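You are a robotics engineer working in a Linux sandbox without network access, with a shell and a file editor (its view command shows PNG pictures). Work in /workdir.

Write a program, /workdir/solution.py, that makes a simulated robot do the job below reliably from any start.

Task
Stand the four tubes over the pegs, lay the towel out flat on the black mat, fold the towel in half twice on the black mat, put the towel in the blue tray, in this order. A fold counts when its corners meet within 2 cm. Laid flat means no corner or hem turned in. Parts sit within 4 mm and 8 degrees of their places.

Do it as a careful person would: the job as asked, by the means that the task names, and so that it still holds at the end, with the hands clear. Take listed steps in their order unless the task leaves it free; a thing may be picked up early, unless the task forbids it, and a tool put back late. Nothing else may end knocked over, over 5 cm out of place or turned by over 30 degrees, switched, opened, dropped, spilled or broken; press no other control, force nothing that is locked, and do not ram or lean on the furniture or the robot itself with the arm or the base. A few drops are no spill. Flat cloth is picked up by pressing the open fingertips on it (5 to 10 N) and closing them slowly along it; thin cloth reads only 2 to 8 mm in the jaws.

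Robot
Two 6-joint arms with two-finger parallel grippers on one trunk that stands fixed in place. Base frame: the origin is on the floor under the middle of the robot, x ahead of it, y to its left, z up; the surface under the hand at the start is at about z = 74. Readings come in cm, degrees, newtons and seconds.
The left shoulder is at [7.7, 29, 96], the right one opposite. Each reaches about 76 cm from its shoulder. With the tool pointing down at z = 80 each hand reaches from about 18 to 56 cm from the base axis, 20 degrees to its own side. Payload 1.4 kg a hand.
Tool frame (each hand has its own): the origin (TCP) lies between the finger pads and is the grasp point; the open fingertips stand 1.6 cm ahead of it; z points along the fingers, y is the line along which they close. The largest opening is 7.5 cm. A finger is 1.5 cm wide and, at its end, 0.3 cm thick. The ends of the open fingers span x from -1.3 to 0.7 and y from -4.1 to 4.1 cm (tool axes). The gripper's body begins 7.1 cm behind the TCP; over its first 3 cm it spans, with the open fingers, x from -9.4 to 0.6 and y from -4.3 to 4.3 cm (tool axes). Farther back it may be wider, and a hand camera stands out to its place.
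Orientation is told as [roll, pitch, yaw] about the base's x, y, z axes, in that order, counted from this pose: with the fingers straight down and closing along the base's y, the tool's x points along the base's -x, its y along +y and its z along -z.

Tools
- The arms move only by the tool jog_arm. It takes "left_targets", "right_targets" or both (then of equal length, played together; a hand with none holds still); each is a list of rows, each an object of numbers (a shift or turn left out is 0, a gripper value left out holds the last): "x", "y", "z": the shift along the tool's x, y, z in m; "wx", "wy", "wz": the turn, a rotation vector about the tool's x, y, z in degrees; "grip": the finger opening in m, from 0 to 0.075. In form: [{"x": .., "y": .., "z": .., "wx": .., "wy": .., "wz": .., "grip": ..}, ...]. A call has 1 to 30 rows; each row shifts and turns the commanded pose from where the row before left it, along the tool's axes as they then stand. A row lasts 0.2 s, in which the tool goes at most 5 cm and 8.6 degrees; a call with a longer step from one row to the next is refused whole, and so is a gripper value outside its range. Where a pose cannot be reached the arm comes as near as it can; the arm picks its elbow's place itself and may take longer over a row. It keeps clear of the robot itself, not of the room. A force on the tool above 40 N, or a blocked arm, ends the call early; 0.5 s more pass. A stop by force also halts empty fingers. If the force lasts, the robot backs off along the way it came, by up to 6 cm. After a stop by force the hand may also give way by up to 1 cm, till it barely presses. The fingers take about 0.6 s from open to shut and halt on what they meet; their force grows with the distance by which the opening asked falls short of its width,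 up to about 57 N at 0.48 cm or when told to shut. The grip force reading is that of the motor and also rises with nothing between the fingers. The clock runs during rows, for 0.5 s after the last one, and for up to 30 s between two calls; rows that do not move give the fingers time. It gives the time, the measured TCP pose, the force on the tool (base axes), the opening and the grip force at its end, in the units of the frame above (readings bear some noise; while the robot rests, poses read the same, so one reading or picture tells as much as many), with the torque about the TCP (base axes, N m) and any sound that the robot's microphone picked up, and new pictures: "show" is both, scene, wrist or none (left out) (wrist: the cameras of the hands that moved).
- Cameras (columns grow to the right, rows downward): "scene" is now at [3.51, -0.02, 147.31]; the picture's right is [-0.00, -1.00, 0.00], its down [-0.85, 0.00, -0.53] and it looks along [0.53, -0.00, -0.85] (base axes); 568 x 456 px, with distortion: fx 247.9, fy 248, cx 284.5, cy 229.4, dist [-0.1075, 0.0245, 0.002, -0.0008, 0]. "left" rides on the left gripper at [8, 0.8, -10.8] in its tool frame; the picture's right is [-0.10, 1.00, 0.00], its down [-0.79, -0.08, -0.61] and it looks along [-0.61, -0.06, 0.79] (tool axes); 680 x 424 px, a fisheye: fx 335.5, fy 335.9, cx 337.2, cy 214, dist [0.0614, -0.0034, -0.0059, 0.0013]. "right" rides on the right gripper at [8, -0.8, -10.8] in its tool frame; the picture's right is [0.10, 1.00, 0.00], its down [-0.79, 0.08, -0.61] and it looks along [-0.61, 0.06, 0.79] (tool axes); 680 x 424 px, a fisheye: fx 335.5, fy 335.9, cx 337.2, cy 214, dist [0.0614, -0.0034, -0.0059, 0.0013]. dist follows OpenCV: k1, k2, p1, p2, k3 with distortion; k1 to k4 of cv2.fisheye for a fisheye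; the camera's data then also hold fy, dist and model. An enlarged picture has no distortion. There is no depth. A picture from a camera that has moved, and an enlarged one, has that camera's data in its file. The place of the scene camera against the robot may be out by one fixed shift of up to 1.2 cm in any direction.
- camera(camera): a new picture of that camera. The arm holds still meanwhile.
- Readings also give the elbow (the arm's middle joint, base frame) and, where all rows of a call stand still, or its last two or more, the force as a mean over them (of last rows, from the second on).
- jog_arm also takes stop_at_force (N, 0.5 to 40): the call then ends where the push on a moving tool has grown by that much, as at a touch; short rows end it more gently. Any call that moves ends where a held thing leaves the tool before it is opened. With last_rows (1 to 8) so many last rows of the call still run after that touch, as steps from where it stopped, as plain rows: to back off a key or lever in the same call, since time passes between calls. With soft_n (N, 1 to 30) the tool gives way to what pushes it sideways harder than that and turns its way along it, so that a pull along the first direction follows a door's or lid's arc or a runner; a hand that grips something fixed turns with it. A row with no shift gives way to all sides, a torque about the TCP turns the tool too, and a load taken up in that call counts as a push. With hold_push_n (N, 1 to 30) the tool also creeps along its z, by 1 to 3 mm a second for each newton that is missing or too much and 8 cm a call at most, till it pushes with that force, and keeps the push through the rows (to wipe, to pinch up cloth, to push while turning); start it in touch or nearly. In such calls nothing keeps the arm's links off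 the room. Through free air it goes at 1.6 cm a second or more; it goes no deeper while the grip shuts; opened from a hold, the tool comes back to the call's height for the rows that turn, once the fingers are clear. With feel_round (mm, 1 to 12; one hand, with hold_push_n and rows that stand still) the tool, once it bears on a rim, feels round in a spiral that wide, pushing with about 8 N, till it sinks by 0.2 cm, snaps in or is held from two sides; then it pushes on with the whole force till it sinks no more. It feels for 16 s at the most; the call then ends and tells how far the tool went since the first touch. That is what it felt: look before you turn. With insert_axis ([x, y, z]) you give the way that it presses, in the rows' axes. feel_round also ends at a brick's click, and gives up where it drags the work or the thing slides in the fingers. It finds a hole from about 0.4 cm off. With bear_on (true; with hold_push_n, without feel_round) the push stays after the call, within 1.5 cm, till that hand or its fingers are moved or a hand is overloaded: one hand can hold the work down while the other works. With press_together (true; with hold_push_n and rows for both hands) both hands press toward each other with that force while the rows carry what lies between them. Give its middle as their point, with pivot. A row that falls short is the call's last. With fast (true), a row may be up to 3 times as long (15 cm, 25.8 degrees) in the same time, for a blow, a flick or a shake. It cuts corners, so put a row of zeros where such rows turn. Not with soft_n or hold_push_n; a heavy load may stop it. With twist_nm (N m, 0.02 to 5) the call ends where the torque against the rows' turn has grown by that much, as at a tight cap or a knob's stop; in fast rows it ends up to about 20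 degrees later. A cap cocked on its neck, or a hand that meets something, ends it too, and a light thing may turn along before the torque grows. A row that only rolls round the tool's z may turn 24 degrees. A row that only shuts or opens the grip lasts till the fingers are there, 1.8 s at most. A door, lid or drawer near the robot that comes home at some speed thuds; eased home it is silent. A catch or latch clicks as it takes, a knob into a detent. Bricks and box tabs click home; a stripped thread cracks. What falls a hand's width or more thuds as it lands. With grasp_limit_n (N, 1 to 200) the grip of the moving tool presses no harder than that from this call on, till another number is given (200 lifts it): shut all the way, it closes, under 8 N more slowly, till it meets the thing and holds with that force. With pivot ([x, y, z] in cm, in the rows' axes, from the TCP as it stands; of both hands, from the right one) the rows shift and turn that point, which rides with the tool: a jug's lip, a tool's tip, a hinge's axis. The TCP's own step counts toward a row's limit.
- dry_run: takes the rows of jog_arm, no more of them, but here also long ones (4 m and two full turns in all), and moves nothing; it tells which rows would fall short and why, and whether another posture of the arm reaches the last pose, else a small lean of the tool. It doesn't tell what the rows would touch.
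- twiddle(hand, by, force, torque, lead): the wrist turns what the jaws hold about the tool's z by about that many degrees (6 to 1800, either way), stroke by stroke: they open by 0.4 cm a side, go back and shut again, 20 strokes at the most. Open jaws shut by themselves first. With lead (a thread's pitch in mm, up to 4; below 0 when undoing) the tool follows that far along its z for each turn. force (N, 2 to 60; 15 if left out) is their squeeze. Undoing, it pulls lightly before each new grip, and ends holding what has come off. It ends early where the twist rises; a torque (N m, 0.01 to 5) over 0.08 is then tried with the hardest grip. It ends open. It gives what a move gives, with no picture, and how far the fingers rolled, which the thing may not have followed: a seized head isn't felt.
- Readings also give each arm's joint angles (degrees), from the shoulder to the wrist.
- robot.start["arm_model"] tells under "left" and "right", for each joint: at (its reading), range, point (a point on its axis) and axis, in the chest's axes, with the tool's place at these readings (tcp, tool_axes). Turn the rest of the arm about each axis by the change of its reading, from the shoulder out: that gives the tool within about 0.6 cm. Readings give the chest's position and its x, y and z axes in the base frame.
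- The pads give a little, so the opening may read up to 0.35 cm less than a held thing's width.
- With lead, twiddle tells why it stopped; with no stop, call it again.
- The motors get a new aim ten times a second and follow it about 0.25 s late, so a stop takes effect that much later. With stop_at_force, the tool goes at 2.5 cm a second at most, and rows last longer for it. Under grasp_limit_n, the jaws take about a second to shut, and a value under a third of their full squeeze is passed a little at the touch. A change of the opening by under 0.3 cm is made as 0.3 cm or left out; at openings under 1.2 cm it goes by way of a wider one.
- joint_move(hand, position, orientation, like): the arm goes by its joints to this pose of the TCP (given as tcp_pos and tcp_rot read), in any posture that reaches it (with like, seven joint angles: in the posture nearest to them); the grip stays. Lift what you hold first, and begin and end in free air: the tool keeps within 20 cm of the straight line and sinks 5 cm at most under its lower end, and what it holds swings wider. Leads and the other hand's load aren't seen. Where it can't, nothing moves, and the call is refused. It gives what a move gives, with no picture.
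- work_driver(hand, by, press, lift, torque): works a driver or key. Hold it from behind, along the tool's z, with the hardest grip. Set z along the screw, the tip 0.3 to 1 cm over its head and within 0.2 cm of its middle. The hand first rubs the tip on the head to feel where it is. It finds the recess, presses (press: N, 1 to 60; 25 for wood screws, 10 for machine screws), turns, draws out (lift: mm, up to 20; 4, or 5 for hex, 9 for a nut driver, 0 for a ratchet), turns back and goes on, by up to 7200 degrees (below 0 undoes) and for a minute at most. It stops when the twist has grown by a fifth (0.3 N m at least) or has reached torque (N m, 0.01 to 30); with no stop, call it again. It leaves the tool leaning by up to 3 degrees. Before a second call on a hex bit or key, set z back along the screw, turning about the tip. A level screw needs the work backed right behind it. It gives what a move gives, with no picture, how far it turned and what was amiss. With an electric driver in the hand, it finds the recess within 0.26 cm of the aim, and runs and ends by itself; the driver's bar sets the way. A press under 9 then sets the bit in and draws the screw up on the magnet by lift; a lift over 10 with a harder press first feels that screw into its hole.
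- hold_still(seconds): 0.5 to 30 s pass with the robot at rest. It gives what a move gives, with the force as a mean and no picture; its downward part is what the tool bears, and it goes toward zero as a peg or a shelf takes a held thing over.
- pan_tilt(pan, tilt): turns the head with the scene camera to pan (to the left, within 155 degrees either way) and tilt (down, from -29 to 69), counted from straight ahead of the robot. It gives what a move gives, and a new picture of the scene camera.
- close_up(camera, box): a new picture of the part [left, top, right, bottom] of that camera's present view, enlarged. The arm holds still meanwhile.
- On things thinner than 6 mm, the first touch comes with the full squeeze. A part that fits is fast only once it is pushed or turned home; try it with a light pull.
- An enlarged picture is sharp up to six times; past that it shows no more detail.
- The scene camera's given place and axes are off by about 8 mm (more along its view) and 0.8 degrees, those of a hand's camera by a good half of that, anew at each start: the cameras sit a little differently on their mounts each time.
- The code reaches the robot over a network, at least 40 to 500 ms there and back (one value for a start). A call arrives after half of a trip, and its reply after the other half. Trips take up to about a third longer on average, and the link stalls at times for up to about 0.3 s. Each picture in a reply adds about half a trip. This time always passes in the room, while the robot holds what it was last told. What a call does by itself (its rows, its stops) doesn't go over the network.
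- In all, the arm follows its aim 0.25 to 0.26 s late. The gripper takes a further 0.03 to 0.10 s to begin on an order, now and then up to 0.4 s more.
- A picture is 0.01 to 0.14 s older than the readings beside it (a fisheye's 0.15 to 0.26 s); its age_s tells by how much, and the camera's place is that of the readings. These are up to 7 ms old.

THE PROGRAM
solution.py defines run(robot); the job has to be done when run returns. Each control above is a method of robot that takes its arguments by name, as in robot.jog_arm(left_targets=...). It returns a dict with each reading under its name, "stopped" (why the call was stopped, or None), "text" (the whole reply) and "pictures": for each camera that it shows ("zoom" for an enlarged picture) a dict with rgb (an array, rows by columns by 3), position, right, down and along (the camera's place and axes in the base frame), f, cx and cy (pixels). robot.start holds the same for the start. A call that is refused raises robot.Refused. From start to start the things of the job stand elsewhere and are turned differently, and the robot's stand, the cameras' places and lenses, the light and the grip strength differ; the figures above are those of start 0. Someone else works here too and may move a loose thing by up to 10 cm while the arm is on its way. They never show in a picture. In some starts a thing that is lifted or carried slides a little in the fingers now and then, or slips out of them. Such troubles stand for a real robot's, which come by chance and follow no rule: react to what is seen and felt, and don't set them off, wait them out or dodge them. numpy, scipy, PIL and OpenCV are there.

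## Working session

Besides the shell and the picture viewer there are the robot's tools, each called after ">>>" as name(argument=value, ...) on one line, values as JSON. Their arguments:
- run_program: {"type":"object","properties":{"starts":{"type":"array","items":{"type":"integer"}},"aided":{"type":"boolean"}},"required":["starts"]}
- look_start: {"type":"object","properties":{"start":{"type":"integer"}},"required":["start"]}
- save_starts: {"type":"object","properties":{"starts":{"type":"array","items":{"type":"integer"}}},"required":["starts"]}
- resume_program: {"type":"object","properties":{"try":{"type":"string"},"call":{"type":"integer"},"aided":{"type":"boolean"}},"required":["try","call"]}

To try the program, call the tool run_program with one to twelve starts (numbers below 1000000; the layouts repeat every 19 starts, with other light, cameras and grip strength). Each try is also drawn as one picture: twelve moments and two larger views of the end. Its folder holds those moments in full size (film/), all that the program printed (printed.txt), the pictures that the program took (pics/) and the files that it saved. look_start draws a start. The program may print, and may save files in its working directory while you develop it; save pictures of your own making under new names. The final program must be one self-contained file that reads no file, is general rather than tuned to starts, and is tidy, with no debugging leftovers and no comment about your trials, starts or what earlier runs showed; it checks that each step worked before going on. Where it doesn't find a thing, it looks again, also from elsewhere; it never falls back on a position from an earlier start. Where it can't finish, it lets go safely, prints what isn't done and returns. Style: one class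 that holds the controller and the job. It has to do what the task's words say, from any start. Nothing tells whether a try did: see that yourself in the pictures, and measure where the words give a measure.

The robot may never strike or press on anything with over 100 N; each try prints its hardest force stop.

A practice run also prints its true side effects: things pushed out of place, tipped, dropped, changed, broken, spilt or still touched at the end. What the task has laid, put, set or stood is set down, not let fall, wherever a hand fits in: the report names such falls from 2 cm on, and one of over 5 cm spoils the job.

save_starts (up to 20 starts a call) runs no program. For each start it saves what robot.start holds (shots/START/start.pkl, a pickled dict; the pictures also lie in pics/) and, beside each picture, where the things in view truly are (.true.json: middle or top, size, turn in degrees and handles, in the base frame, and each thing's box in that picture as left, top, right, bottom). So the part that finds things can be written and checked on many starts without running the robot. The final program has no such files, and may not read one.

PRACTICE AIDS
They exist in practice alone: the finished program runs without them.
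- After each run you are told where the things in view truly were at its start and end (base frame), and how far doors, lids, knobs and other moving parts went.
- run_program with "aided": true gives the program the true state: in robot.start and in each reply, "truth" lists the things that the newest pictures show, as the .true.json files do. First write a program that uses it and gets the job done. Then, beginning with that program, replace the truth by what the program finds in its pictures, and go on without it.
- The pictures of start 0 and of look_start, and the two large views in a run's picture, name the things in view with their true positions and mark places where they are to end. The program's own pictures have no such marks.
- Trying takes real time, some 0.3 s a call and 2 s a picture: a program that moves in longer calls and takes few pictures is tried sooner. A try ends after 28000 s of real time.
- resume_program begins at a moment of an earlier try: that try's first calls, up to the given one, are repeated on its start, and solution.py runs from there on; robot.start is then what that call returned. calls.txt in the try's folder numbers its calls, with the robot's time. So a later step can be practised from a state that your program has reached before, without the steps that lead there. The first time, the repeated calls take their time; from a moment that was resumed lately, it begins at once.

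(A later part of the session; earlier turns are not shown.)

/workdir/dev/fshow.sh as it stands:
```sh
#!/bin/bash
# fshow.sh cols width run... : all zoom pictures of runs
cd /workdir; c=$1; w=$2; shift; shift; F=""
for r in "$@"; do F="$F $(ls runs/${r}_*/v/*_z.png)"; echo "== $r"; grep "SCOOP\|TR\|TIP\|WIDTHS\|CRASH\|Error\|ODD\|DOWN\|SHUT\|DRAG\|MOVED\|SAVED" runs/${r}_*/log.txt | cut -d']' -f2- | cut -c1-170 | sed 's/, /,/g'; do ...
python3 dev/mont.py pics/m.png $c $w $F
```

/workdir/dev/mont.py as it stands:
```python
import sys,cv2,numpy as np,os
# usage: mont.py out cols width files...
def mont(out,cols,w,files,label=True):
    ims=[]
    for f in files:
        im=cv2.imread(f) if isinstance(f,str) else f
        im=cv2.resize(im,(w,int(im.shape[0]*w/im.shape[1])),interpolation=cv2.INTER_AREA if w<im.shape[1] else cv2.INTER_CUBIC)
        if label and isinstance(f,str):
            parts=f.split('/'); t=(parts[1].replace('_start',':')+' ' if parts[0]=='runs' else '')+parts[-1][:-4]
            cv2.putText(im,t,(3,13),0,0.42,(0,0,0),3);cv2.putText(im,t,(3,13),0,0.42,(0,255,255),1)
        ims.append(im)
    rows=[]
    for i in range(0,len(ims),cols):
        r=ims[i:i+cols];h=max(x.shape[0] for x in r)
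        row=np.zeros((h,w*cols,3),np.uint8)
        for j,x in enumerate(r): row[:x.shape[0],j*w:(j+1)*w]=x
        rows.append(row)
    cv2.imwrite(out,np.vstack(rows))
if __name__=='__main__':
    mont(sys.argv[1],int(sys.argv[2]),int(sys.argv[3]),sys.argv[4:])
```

>>> resume_program(try="065_start45", call=227, aided=true)

```text
start 45: the program ran to its end; ended at 445 s after 32 calls; force stops 0; side effects: none; picture: runs/090_start45/film.png
truly, at the start (base frame, cm): peg drainer middle [55.0, -24.6, 76.5], turned -86.0 degrees; rinsed tube middle [61.5, -34.4, 77.3], turned -159.0 degrees; rinsed tube middle [44.9, -22.8, 77.3], turned 165.0 degrees; rinsed tube middle [37.8, -25.8, 77.3], turned -52.0 degrees; rinsed tube middle [35.7, -33.3, 77.3], turned -124.0 degrees; towel middle [55.4, 40.7, 75.9], its own corners [[50.9, 46.1, 77.2], [50.3, 31.8, 74.5], [63.6, 32.1, 74.5], [62.6, 49.1, 74.8]], 30% lying open; black mat top [43.0, 3.5, 74.3], turned -90.0 degrees; tray top [33.5, 39.2, 74.4], turned -93.0 degrees; blue tray middle [33.5, 39.2, 75.1], turned -93.0 degrees; low tub middle [55.8, 40.6, 76.0], turned -88.0 degrees
truly, at the end (base frame, cm): peg drainer middle [55.0, -24.6, 76.5], turned -86.0 degrees; rinsed tube middle [61.5, -34.4, 77.3], turned -159.0 degrees; rinsed tube middle [44.9, -22.8, 77.3], turned 165.0 degrees; rinsed tube middle [37.8, -25.8, 77.3], turned -52.0 degrees; rinsed tube middle [35.7, -33.3, 77.3], turned -124.0 degrees; towel middle [34.2, 2.1, 74.7], its own corners [[30.7, -15.0, 75.2], [29.6, 18.5, 74.9], [26.5, 18.5, 74.7], [29.2, -14.5, 76.3]], 53% lying open; black mat top [43.0, 3.5, 74.3], turned -90.0 degrees; tray top [33.5, 39.2, 74.4], turned -93.0 degrees; blue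 tray middle [33.5, 39.2, 75.1], turned -93.0 degrees; low tub middle [55.8, 40.6, 76.0], turned -88.0 degrees
```

>>> resume_program(try="065_start45", call=227, aided=true)

```text
start 45: the program ran to its end; ended at 457 s after 32 calls; force stops 0; side effects: none; picture: runs/091_start45/film.png
truly, at the start (base frame, cm): peg drainer middle [55.0, -24.6, 76.5], turned -86.0 degrees; rinsed tube middle [61.5, -34.4, 77.3], turned -159.0 degrees; rinsed tube middle [44.9, -22.8, 77.3], turned 165.0 degrees; rinsed tube middle [37.8, -25.8, 77.3], turned -52.0 degrees; rinsed tube middle [35.7, -33.3, 77.3], turned -124.0 degrees; towel middle [55.4, 40.7, 75.9], its own corners [[50.9, 46.1, 77.2], [50.3, 31.8, 74.5], [63.6, 32.1, 74.5], [62.6, 49.1, 74.8]], 30% lying open; black mat top [43.0, 3.5, 74.3], turned -90.0 degrees; tray top [33.5, 39.2, 74.4], turned -93.0 degrees; blue tray middle [33.5, 39.2, 75.1], turned -93.0 degrees; low tub middle [55.8, 40.6, 76.0], turned -88.0 degrees
truly, at the end (base frame, cm): peg drainer middle [55.0, -24.6, 76.5], turned -86.0 degrees; rinsed tube middle [61.5, -34.4, 77.3], turned -159.0 degrees; rinsed tube middle [44.9, -22.8, 77.3], turned 165.0 degrees; rinsed tube middle [37.8, -25.8, 77.3], turned -52.0 degrees; rinsed tube middle [35.7, -33.3, 77.3], turned -124.0 degrees; towel middle [34.7, 3.1, 74.8], its own corners [[30.7, -14.0, 75.2], [29.4, 18.7, 74.4], [27.8, 20.2, 74.9], [29.7, -13.1, 76.0]], 52% lying open; black mat top [43.0, 3.5, 74.3], turned -90.0 degrees; tray top [33.5, 39.2, 74.4], turned -93.0 degrees; blue tray middle [33.5, 39.2, 75.1], turned -93.0 degrees; low tub middle [55.8, 40.6, 76.0], turned -88.0 degrees
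```

```bash
cd /workdir; dev/fshow.sh 4 360 090 091
```

```text
== 090
 TR start [[-0.3,33.3,0.6],[0.6,-0.4,0.6],[-0.6,33.7,1.6],[-0.0,0.8,1.8]] [1.5,1.52]
 SCOOP right -90 0 4.1
 SHUT [-0.83  0.45 -0.03] 0.22 59.6
 TR lift [[-2.5,30.3,-4.2],[-2.0,0.5,1.4],[-5.3,29.5,-5.1],[-2.2,2.2,2.7]] [1.5,0.22]
 SCOOP left 90 0 3.7
 SHUT [-0.45 -0.63 -0.19] 0.16 59.9
 TR lift [[-1.8,1.9,-4.0],[-1.3,-31.6,-4.2],[-5.6,0.1,1.4],[-2.8,-31.1,-3.1]] [0.16,2.52]
== 091
 TR start [[-0.3,33.3,0.6],[0.6,-0.4,0.6],[-0.6,33.7,1.6],[-0.0,0.8,1.8]] [1.5,1.52]
 SCOOP right -90 0 3.8
 SHUT [-0.46  0.19  0.05] 0.24 59.9
 TR lift [[-3.5,30.6,-5.2],[-3.0,-0.4,0.1],[-5.2,30.1,-4.7],[-3.0,0.9,1.9]] [1.5,0.24]
 SCOOP left 90 0 3.7
 SHUT [-0.31 -0.   -0.37] 0.38 16.1
 TR lift [[-2.0,1.5,-3.9],[-1.3,-31.2,-4.1],[-4.6,1.4,0.6],[-2.3,-30.3,-3.2]] [0.16,2.54]
```

View /workdir/pics/m.png

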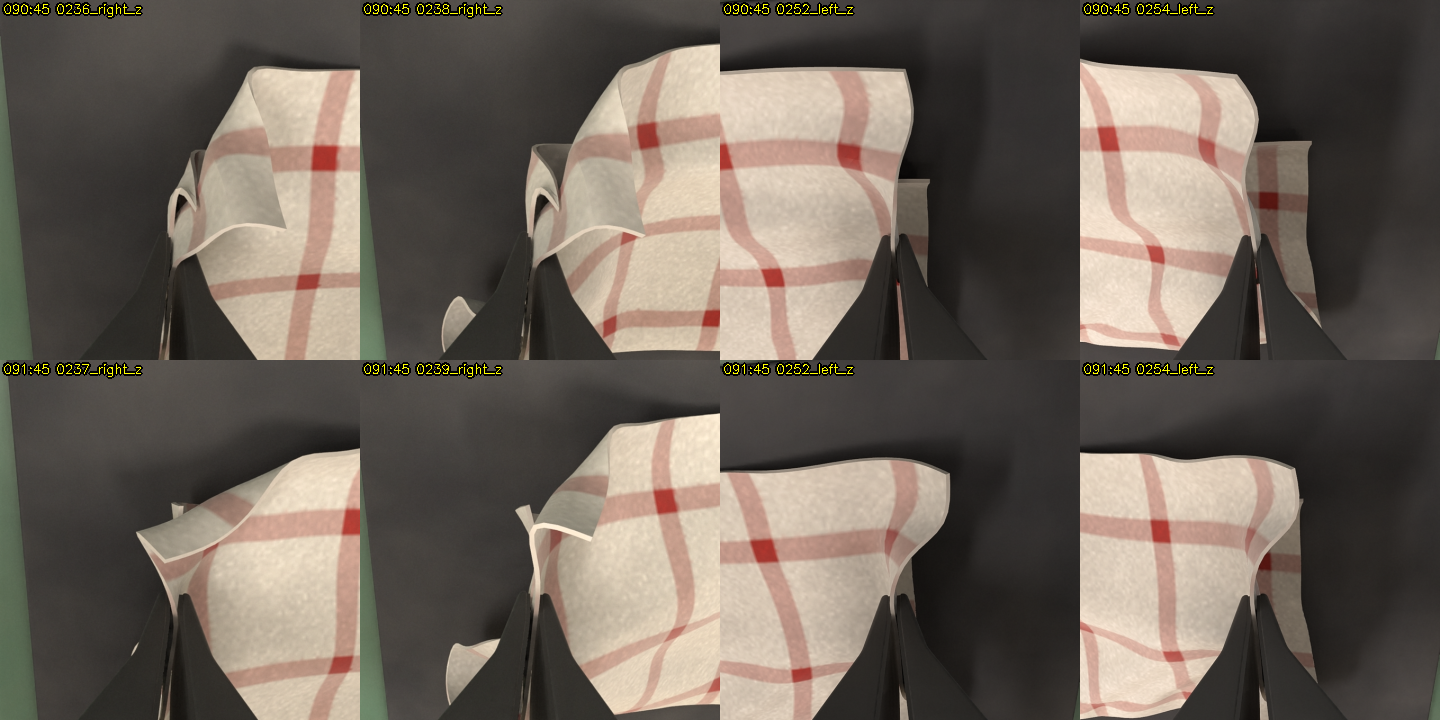

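```bash
cd /workdir; wc -l src/*.py dev/mixin.py dev/lib2.py dev/foldlib.py; cat src/a_head.py src/b_geom.py src/c_motion.py
```

```text
   98 src/a_head.py
  174 src/b_geom.py
  139 src/c_motion.py
  219 src/d_cam.py
  120 src/e_tubes_see.py
  161 src/f_tubes.py
  119 src/g_cloth_see.py
  291 src/h_cloth.py
   86 dev/mixin.py
  142 dev/lib2.py
  103 dev/foldlib.py
 1652 total
"""Stand four tubes over the pegs, spread the towel, fold it twice and put it in the tray.

Lengths are in cm and angles in degrees.  A pose is (position, 3 x 3 axes) of a hand's TCP.
"""
import contextlib
import itertools

import cv2
import numpy as np
from scipy import ndimage
from scipy.optimize import least_squares
from scipy.spatial.transform import Rotation

HANDS = ("left", "right")
OTHER = {"left": "right", "right": "left"}
SIDE = {"left": 1, "right": -1}
AHEAD, LEFT, UP = np.eye(3)
FINGERS_DOWN = np.diag([-1.0, 1.0, -1.0])

# The arm, with the joints in the order: yaw, shoulder, elbow, wrist pitch, wrist side, roll.
ARM_BASE = {"left": np.array([6.0, 30.0, 96.0]), "right": np.array([6.0, -30.0, 96.0])}
SHOULDER, UPPER_ARM, FOREARM, WRIST, HAND = 2.0, 26.4, (24.5, 6.0), 7.4, np.array([4.4, 0, 16.63])
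LINKS = (([0, 0, 0], 2, 1, 0), ([SHOULDER, 0, 0], 1, 1, 0), ([0, 0, UPPER_ARM], 1, 1, 90),  # offset, axis, sign, zero
         ([FOREARM[0], 0, FOREARM[1]], 1, 1, 90), ([0, 0, -WRIST], 0, 1, 0), ([0, 0, 0], 2, -1, 0))
JOINT_LOW = np.array([-140.0, -75.0, 29.0, -88.0, -88.0, -118.0])  # a straighter elbow wobbles
JOINT_HIGH = np.array([140.0, 118.0, 175.0, 88.0, 88.0, 118.0])
FRICTION = np.array([0.35, 1.3, 0.9, 0.75, 0.9, 0.8])  # how far a moving joint trails its aim
SAG = np.array([0.0, 0.2, 0.0, 0.1, 0.0, 0.0])
LAG = np.array([0.0, 0.0, 0.0, 0.7, 0.5, 0.5])  # in rows: the wrist follows later than the arm
STIFFNESS = np.array([80.0, 80.0, 80.0, 10.0, 10.0, 10.0])  # N m / rad
ROW_NAMES, ROW_LIMITS = ("x", "y", "z", "wx", "wy", "wz"), np.array([0.0495, 8.5])
FINGERTIP = np.array([0.0, 0.0, 1.6])
# The robot's shape: balls that hold hand, forearm and upper arm, points on the hand's body and
# camera (both in the tool's axes), and the rounded front edge (x, z, radius) of its plate.
HAND_BALLS = np.array([[0, 0, 0], [-4.4, 0, -9], [8, 0, -10.8], [-4.4, 0, -17]])
BALL_SIZES = np.r_[3.5, 7.7, 3.5, 6.5, [6.0] * 3, 8.0, [3.0] * 7]
HAND_SKIN = np.array([*itertools.product((-9.4, -6, -2.7, 0.6), (-4.3, -1.4, 1.4, 4.3), (-7.1,)),
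                      *itertools.product((-9.4, 0.6), (-4.3, -1.4, 1.4, 4.3), (-10, -13)),
                      *itertools.product((6, 10), (-2.5, 0, 2.5), (-12.6, -9))])
FINGER_SKIN = np.array([[x, side * (3 - z / 4), z] for side in (1, -1) for z in (1.6, -0.5, -2.5, -4.5, -6.5)
                        for x in (0.5, min(z, 0) - 1)])
PLATE_EDGE = (14.1, 82.3, 3.5)
PLATE_TOP = np.array([[15, 15, 86], [15, -15, 86], [7, -15, 86], [7, 15, 86]])
ROOM = 2.0  # what is wanted round the arm
# What the hand hides of its own camera's picture, and how unsure the calibrated figures are.
OWN_HAND = np.array([[60, 424], [85, 310], [165, 200], [235, 148], [280, 148], [275, 315],
                     [395, 315], [395, 148], [450, 148], [520, 200], [600, 310], [620, 424]])
ARM_DOUBT = np.r_[2, 2, 2, 3, 3, 3, 0.5, 0.5, 1.2, 1.2, 1.2, 0.3, 0.3, 0.3, 0.3, 0.3, 0.5, 0.4, 0.4, 0.4]
SCENE_DOUBT = np.r_[1.0, 1.0, 1.2, 0.8, 0.8, 0.8]
# Postures over the mat for calibrating: ahead, outward, height; heading inward, lean, tip inward.
CALIBRATION = ((-19, 18, 20, -20, 10, 30), (-7, 12, 11, -20, -30, 10), (-5, 1, 11, -30, -20, 10),
               (-8, 6, 11, -50, 20, 30), (6, 7, 11, 0, 20, 0), (-16, -2, 20, 30, 10, 0),
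               (3, 17, 14, 110, 20, -10), (-17, 16, 14, 70, -20, -10))

TABLE_Z, MAT_Z = 74.0, 74.3
BASE_Z = 75.45  # of the drainer
TUBE = np.array([[0, 1.33], [6.25, 1.33], [6.5, 1.13]])  # rings: height, radius
PEG = np.array([[0, 0.85], [3.2, 0.85], [3.6, 0.45]])
PEG_SPACING = 6.0
PEG_BIAS = 0.2  # how much farther off than the held tube a peg seems to the hand's camera
CELL = 0.1  # of plan views
GREY = 60.0  # pictures are balanced so that dark grey has this value
TOWEL = (33.5, 25.5)  # length and width
HEM = (1.1, 3.6)  # how far the outermost red stripes may be from the towel's edges
FLING = 14.0  # cm a row: so fast that the cloth's free edge trails behind
PASSES = 14  # how often the towel may be laid anew
# The arch of a fold: the part of the way, the height as a share of the way, the part of the last tilt.
FOLD = ((0.1, 0.15, -0.3), (0.3, 0.34, 0), (0.5, 0.41, 0.35), (0.75, 0.28, 0.85), (0.95, 0.13, 1), (1, 0, 1))


class Unfinished(Exception):
    """A step could not be done."""


class Blocked(Unfinished):
    """A hand met something, or lost what it held."""


class Job:
    """The controller and the job."""

    def __init__(self, robot):
        self.robot = robot
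        self.now = dict(robot.start)
        self.arm_error = {hand: np.zeros(len(ARM_DOUBT)) for hand in HANDS}
        self.scene_error = np.zeros(6)
        self.gains = {}
        self.sightings = []
        self.mat = None  # x, y, yaw, half depth, half width
        self.wall = np.inf  # its y
        self.obstacles = []  # upright cylinders: x, y, radius, top
        self.sent, self.goal, self.lead = {}, {}, {}
        self.tube = None  # foot and axis, in the tool's axes, of the tube that is held
        self.tabs = {}  # how the cloth lies in each hand that holds it
        self.dice = np.random.default_rng(0)  # so that a step is not tried twice in the very same way
        turns = np.stack(self.every(*[np.arange(-96, 97, 12)] * 3), -1)
        self.nudges = Rotation.from_rotvec(turns[self.length(turns) < 100], degrees=True).as_matrix()

    # ------------------------------------------------------------------ geometry

    @staticmethod
    def turn(vector):
        """Rotation matrix of a rotation vector."""
        return cv2.Rodrigues(np.radians(np.asarray(vector, float)))[0]

    @staticmethod
    def turn_between(a, b):
        """Rotation vector, in the axes a, that leads from the axes a to the axes b."""
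        return Rotation.from_matrix(np.swapaxes(a, -1, -2) @ b).as_rotvec(degrees=True)

    @staticmethod
    def angle_between(a, b):
        return np.degrees(np.arccos(np.clip(((a * b).sum((-2, -1)) - 1) / 2, -1, 1)))

    @staticmethod
    def about(axis, angle):
        """Rotation matrices for angles about the x, y or z axis (0, 1 or 2)."""
        c, s = np.cos(np.radians(angle)), np.sin(np.radians(angle))
        i, j = (axis + 1) % 3, (axis + 2) % 3
        m = np.zeros(np.shape(angle) + (3, 3))
        m[..., axis, axis], m[..., i, i], m[..., j, j], m[..., j, i], m[..., i, j] = 1, c, c, s, -s
        return m

    @staticmethod
    def length(v):
        return np.linalg.norm(v, axis=-1)

    def unit(self, v):
        return np.asarray(v, float) / (self.length(v)[..., None] + 1e-12)

    @staticmethod
    def heading(v):
        return np.degrees(np.arctan2(v[..., 1], v[..., 0]))

    def level(self, heading):
        """Level unit vector with this heading."""
        return self.about(2, heading)[..., 0]

    @staticmethod
    def every(*ranges):
        """All combinations of the values, as one flat array for each range."""
        return [values.ravel() for values in np.meshgrid(*ranges, indexing="ij")]

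    def axes(self, heading=0.0, lean=0.0, side=0.0):
        """Tool axes: the fingers lean from straight down toward the heading, then to its left."""
        return self.about(2, heading) @ self.about(1, np.negative(lean)) @ self.about(0, side) @ FINGERS_DOWN

    def chain(self, hand, q):
        """Nominal pose at the joint angles q, and each joint's point and axis."""
        p, frame, points, spins = ARM_BASE[hand] + 0 * q[..., :3], np.eye(3), [], []
        for joint, (offset, axis, sign, zero) in enumerate(LINKS):
            p = p + frame @ offset
            frame = frame @ self.about(axis, sign * (q[..., joint] - zero))
            points.append(p)
            spins.append(sign * frame[..., axis])
        frame = frame @ FINGERS_DOWN
        return (p + frame @ HAND, frame), np.stack(points, -2), np.stack(spins, -2)

    def solve(self, hand, pose):
        """Nominal joint angles for a pose; out of reach the elbow comes out under its limit."""
        p, frame = pose
        wrist = p - frame @ HAND - ARM_BASE[hand]
        yaw = self.heading(wrist)
        frame = self.about(2, -yaw) @ frame
        side, pitch = np.arcsin(np.clip(frame[..., 1, 2], -1, 1)), np.arctan2(frame[..., 0, 2], -frame[..., 2, 2])
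        roll = np.arctan2(frame[..., 1, 0], frame[..., 1, 1])
        r = self.length(wrist[..., :2]) - SHOULDER - WRIST * np.sin(pitch)
        h = wrist[..., 2] + WRIST * np.cos(pitch)
        fore = np.hypot(*FOREARM)
        c = (r * r + h * h - UPPER_ARM ** 2 - fore ** 2) / (2 * UPPER_ARM * fore)
        crook = np.arctan2(FOREARM[1], FOREARM[0])
        straightest = np.cos(np.radians(JOINT_LOW[2]) - crook)
        bend = np.arccos(np.clip(c, -1, straightest))
        shoulder = np.arctan2(r, h) - np.arctan2(fore * np.sin(bend), UPPER_ARM + fore * np.cos(bend))
        shoulder, elbow, pitch, side, roll = np.degrees([shoulder, bend + crook, pitch, side, roll])
        beyond = 40 * np.maximum(c - straightest, 0)
        return np.stack([yaw, shoulder, elbow - beyond, 180 - pitch - shoulder - elbow, side, roll], -1)

    @staticmethod
    def joint_errors(q, error):
        """True less read joint angles: fixed offsets, and the bending under the arm's weight."""
        upper, fore = np.sin(np.radians(q[..., 1:2])), np.sin(np.radians(q[..., 1:2] + q[..., 2:3] - 14))
        return error[:6] + error[6] * (upper + fore) * np.eye(6)[1] + error[7] * fore * np.eye(6)[2]

    def true_pose(self, hand, q, error=None):
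        """Where the hand really is when its joints read q."""
        error = self.arm_error[hand] if error is None else error
        p, frame = self.chain(hand, q + self.joint_errors(q, error))[0]
        tilt = self.turn(error[11:14])
        return ARM_BASE[hand] + error[8:11] + (p - ARM_BASE[hand]) @ tilt.T, tilt @ frame

    def joints_for(self, hand, pose):
        """The joint readings at which the hand really has this pose."""
        error = self.arm_error[hand]
        tilt = self.turn(error[11:14])
        q = self.solve(hand, (ARM_BASE[hand] + (pose[0] - ARM_BASE[hand] - error[8:11]) @ tilt, tilt.T @ pose[1]))
        return q - self.joint_errors(q, error)

    def joints(self, hand):
        q = np.delete(np.array(self.now[hand + "_joint angles"], float), 2) - [0, 0, 0, 0, 90, 0]
        return q * ([-1, 1, 1, 1, 1, -1] if hand == "left" else [1, 1, 1, 1, -1, 1])

    def pose(self, hand):
        return self.true_pose(hand, self.joints(hand))

    def aim(self, hand):
        """The pose that the hand was last sent to."""
        return self.true_pose(hand, self.goal[hand])

    @staticmethod
    def at_tip(tip, frame):
        """The pose that puts the fingertips at a point."""
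        return np.asarray(tip, float) - frame @ FINGERTIP, frame

    def tip(self, hand):
        p, frame = self.pose(hand)
        return p + frame @ FINGERTIP

    def bearing(self, hand, point):
        return self.heading(point - ARM_BASE[hand])

    # ------------------------------------------------------------- room to move

    @staticmethod
    def carried(pose, points):
        """Where points that are given in the tool's axes lie at a pose."""
        return pose[0][..., None, :] + points @ np.swapaxes(pose[1], -1, -2)

    def balls(self, hand, q):
        """The middles of the balls (BALL_SIZES) that hold the hand, the forearm and the upper arm."""
        pose, points, _ = self.chain(hand, q)
        shoulder, elbow, wrist = np.moveaxis(points[..., 1:4, :], -2, 0)
        return np.concatenate([self.carried(pose, HAND_BALLS), np.linspace(wrist, elbow, 4, axis=-2),
                               np.linspace(elbow, shoulder, 7, axis=-2)], -2)

    def gap(self, balls, others, sizes=BALL_SIZES, other_sizes=BALL_SIZES):
        between = self.length(balls[..., :, None, :] - others[..., None, :, :])
        return (between - sizes[:, None] - other_sizes).min((-2, -1))

    def room(self, hand, pose, other=None):
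        """How far, in cm, the arm at poses stays from its limits, the robot, the wall and what is on the table.

        other is the pose of the other hand, where that one matters.
        """
        q = self.joints_for(hand, pose)
        balls, skin = self.balls(hand, q), self.carried(pose, HAND_SKIN)
        plate = np.hypot(np.maximum(balls[..., :4, 0] - PLATE_EDGE[0], 0), balls[..., :4, 2] - PLATE_EDGE[1])
        rooms = [np.minimum(q - JOINT_LOW, JOINT_HIGH - q).min(-1) / 3,
                 (plate - PLATE_EDGE[2] - BALL_SIZES[:4]).min(-1),
                 self.gap(balls[..., :4, :], balls[..., 8:, :], BALL_SIZES[:4], BALL_SIZES[8:]),
                 (self.wall - balls[..., 1] - BALL_SIZES).min(-1),
                 skin[..., 2].min(-1) - TABLE_Z]
        skin = np.concatenate([skin, self.carried(pose, FINGER_SKIN)], -2)
        for x, y, radius, top in self.obstacles:
            apart = np.maximum(self.length(skin[..., :2] - [x, y]) - radius, skin[..., 2] - top).min(-1)
            rooms.append(np.where(self.length(pose[0][..., :2] - [x, y]) < 1.5, np.inf, apart))  # between the fingers
        if other is not None:
            rooms.append(self.gap(balls, self.balls(OTHER[hand], self.joints_for(OTHER[hand], other))))
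        return np.min(rooms, axis=0)

    def best(self, hand, tips, frames, cost, other=None):
        """The number of the cheapest of the axes with room at all its fingertip points, and that room."""
        room = np.min([self.room(hand, self.at_tip(tip, frames), other) for tip in tips], axis=0)
        number = np.argmin(cost + 40 * np.maximum(ROOM - room, 0))
        return number, room[number]

    def easy(self, hand, tip, frame, before, other=None):
        """The fingertips at a point, with axes that have room and are near to the given ones and to those before."""
        frames = frame @ self.nudges
        cost = self.angle_between(frame, frames) + 0.5 * self.angle_between(before, frames)
        return self.at_tip(tip, frames[self.best(hand, [tip], frames, cost, other)[0]])

    # -------------------------------------------------------------------- motion

    def call(self, tool, **arguments):
        reply = getattr(self.robot, tool)(**arguments)
        self.now.update(reply)
        return reply

    def swing(self, hand, q):
        """Go to joint angles by the robot's own joint move, which also tells what it aims at; True if it got there."""
        p, frame = self.chain(hand, q)[0]
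        angles = Rotation.from_matrix(frame @ FINGERS_DOWN).as_euler("xyz", degrees=True)
        try:
            there = not self.call("joint_move", hand=hand, position=p.tolist(), orientation=angles.tolist())["stopped"]
        except self.robot.Refused:
            there = False
        self.sent[hand] = q if there else self.joints(hand)
        return there

    def take_over(self, hand, q):
        """Start afresh from joint angles."""
        self.swing(hand, q)
        self.goal[hand], self.lead[hand] = self.sent[hand], np.zeros(6)

    def send(self, aims, grips=None, fast=False):
        """Play joint aims (hand: list) and openings (hand: one number, or one for each of the first aims)."""
        path, firsts = [dict(self.sent)], []
        for aim in zip(*aims.values()):
            for parts in itertools.count(1):
                steps = {hand: np.linspace(path[-1][hand], q, parts + 1) for hand, q in zip(aims, aim)}
                if all(np.all(self.length(self.rows(hand, steps[hand]).reshape(-1, 2, 3)) < ROW_LIMITS * (3 if fast else 1))
                       for hand in aims):
                    break
            firsts.append(len(path) - 1)
            path += [{hand: steps[hand][i + 1] for hand in aims} for i in range(parts)]
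        rows = {hand: [dict(zip(ROW_NAMES, row)) for row in self.rows(hand, np.array([q[hand] for q in path])).tolist()]
                for hand in aims}
        for hand, openings in (grips or {}).items():
            for first, opening in zip(firsts, np.atleast_1d(openings)):
                rows[hand][first]["grip"] = float(opening) / 100
        for first in range(0, len(path) - 1, 30):
            reply = self.call("jog_arm", fast=fast, **{hand + "_targets": rows[hand][first:first + 30] for hand in aims})
            self.sent.update(path[:first + 31][-1])
            short = [hand for hand in aims if hand + " hand out of reach" in reply["text"]]
            if reply["stopped"] or not all(self.swing(hand, self.sent[hand]) for hand in short):
                for hand in aims:
                    self.take_over(hand, self.joints(hand))
                raise Blocked(reply["stopped"] or "a pose was out of reach")

    def rows(self, hand, path):
        """The rows of jog_arm that lead along a path of joint angles."""
        p, frames = self.chain(hand, path)[0]
        shifts = np.einsum("nij,ni->nj", frames[:-1], np.diff(p, axis=0)) / 100
        return np.c_[shifts, self.turn_between(frames[:-1], frames[1:])]

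    def follow(self, paths, grips=None, fast=False, press=0.0):
        """Follow paths of joint angles, each joint's aim leading it by its friction and its lag.

        press is the force (N) with which the fingertips are to bear down meanwhile.
        """
        aims = {hand: [] for hand in paths}
        for hand, path in paths.items():
            for q in np.clip([*path, path[-1]], JOINT_LOW + 1, JOINT_HIGH - 1):
                change, self.goal[hand] = q - self.goal[hand], q
                self.lead[hand] = np.clip(self.lead[hand] + 6 * change, -FRICTION, FRICTION)
                (p, frame), points, spins = self.chain(hand, q)
                torque = np.cross(spins, p + frame @ FINGERTIP - points) @ UP * -press / 100
                ahead = self.lead[hand] + np.clip(LAG * change, -6, 6) + np.degrees(torque / STIFFNESS)
                aims[hand].append(np.clip(q + ahead - SAG, JOINT_LOW, JOINT_HIGH))
        self.send(aims, grips, fast)

    def line(self, a, b, count):
        turn = self.turn_between(a[1], b[1])
        return [(a[0] + (b[0] - a[0]) * s, a[1] @ self.turn(turn * s))
                for s in np.arange(1, count + 1) / count]

    def glide(self, ways, step=3.5, grips=None):
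        """Move hands together in straight lines through their lists of poses."""
        at = {hand: self.aim(hand) for hand in ways}
        paths = {hand: [] for hand in ways}
        for poses in zip(*ways.values()):
            to = dict(zip(ways, poses))
            count = 1 + int(max(max(self.length(to[hand][0] - at[hand][0]) / step,
                                    self.angle_between(at[hand][1], to[hand][1]) / max(7.5, 1.7 * step)) for hand in ways))
            for hand in ways:
                paths[hand] += [self.joints_for(hand, pose) for pose in self.line(at[hand], to[hand], count)]
            at = to
        self.follow(paths, grips, fast=step > 5)

    def move(self, hand, *poses, step=3.5, grip=None):
        self.glide({hand: poses}, step, None if grip is None else {hand: grip})

    def sweep(self, poses, grip=None):
        """Move hands (hand: pose) through free air, evenly in their joints, in an arch if need be."""
        ends = {hand: np.array([self.goal[hand], self.joints_for(hand, pose)]) for hand, pose in poses.items()}
        count = max(int(np.ptp(ends[hand], axis=0).max() / 15) + 2 for hand in ends)
        arch = np.sin(np.linspace(0, np.pi, count + 1))[:, None] * UP
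        paths = {}
        for hand in ends:
            p, frame = self.true_pose(hand, np.linspace(*ends[hand], count + 1))
            p[:, 2] = np.maximum(p[:, 2], np.linspace(p[0, 2], p[-1, 2], count + 1))
            ways = (p + np.arange(0, 13, 3)[:, None, None] * arch, frame)
            room = np.minimum(self.room(hand, (ways[0], np.broadcast_to(frame, (5, *frame.shape)))), ROOM)
            paths[hand] = self.joints_for(hand, (ways[0][np.argmax(room.sum(1).round(1))], frame))[1:]
        self.follow(paths, None if grip is None else dict.fromkeys(paths, grip))

    def settle(self, *hands, within=0.2, tries=4):
        """Nudge the joints that friction has left short, till the hands are where they were sent."""
        for _ in range(tries):
            aims = {}
            for hand in hands:
                (p, frame), (goal, goal_frame) = self.pose(hand), self.aim(hand)
                if max(np.linalg.norm(p - goal), np.linalg.norm(self.turn_between(frame, goal_frame)) / 6) < within:
                    continue
                short, lead = self.goal[hand] - self.joints(hand), self.lead[hand]
                pushing = short * lead > 0
                nudged = np.where(pushing, np.sign(short) * np.maximum(np.abs(lead + short), 0.8 * FRICTION),
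                                  0.8 * FRICTION * np.sign(short))
                self.lead[hand] = np.clip(np.where(np.abs(short) > within / 2, nudged, lead),
                                          -2.5 * FRICTION, 2.5 * FRICTION)
                aims[hand] = [np.clip(self.goal[hand] + self.lead[hand] - SAG, JOINT_LOW, JOINT_HIGH)]
            if not aims:
                return
            self.send(aims)

    def grip(self, openings):
        """Open or shut fingers (hand: opening) while the hands stand."""
        self.send({hand: [self.sent[hand]] for hand in openings}, openings)

    def squeeze(self, hands, force):
        """Limit how hard, and so how fast, the fingers shut."""
        for hand in hands:
            self.call("jog_arm", grasp_limit_n=force, **{hand + "_targets": [{"x": 0}]})

    def parked(self, hand):
        return ARM_BASE[hand] + [13.5, -1 if hand == "left" else -5, 0], self.axes(-15 if hand == "left" else -5)

    def park(self, *hands):
        self.sweep({hand: self.parked(hand) for hand in hands})
```

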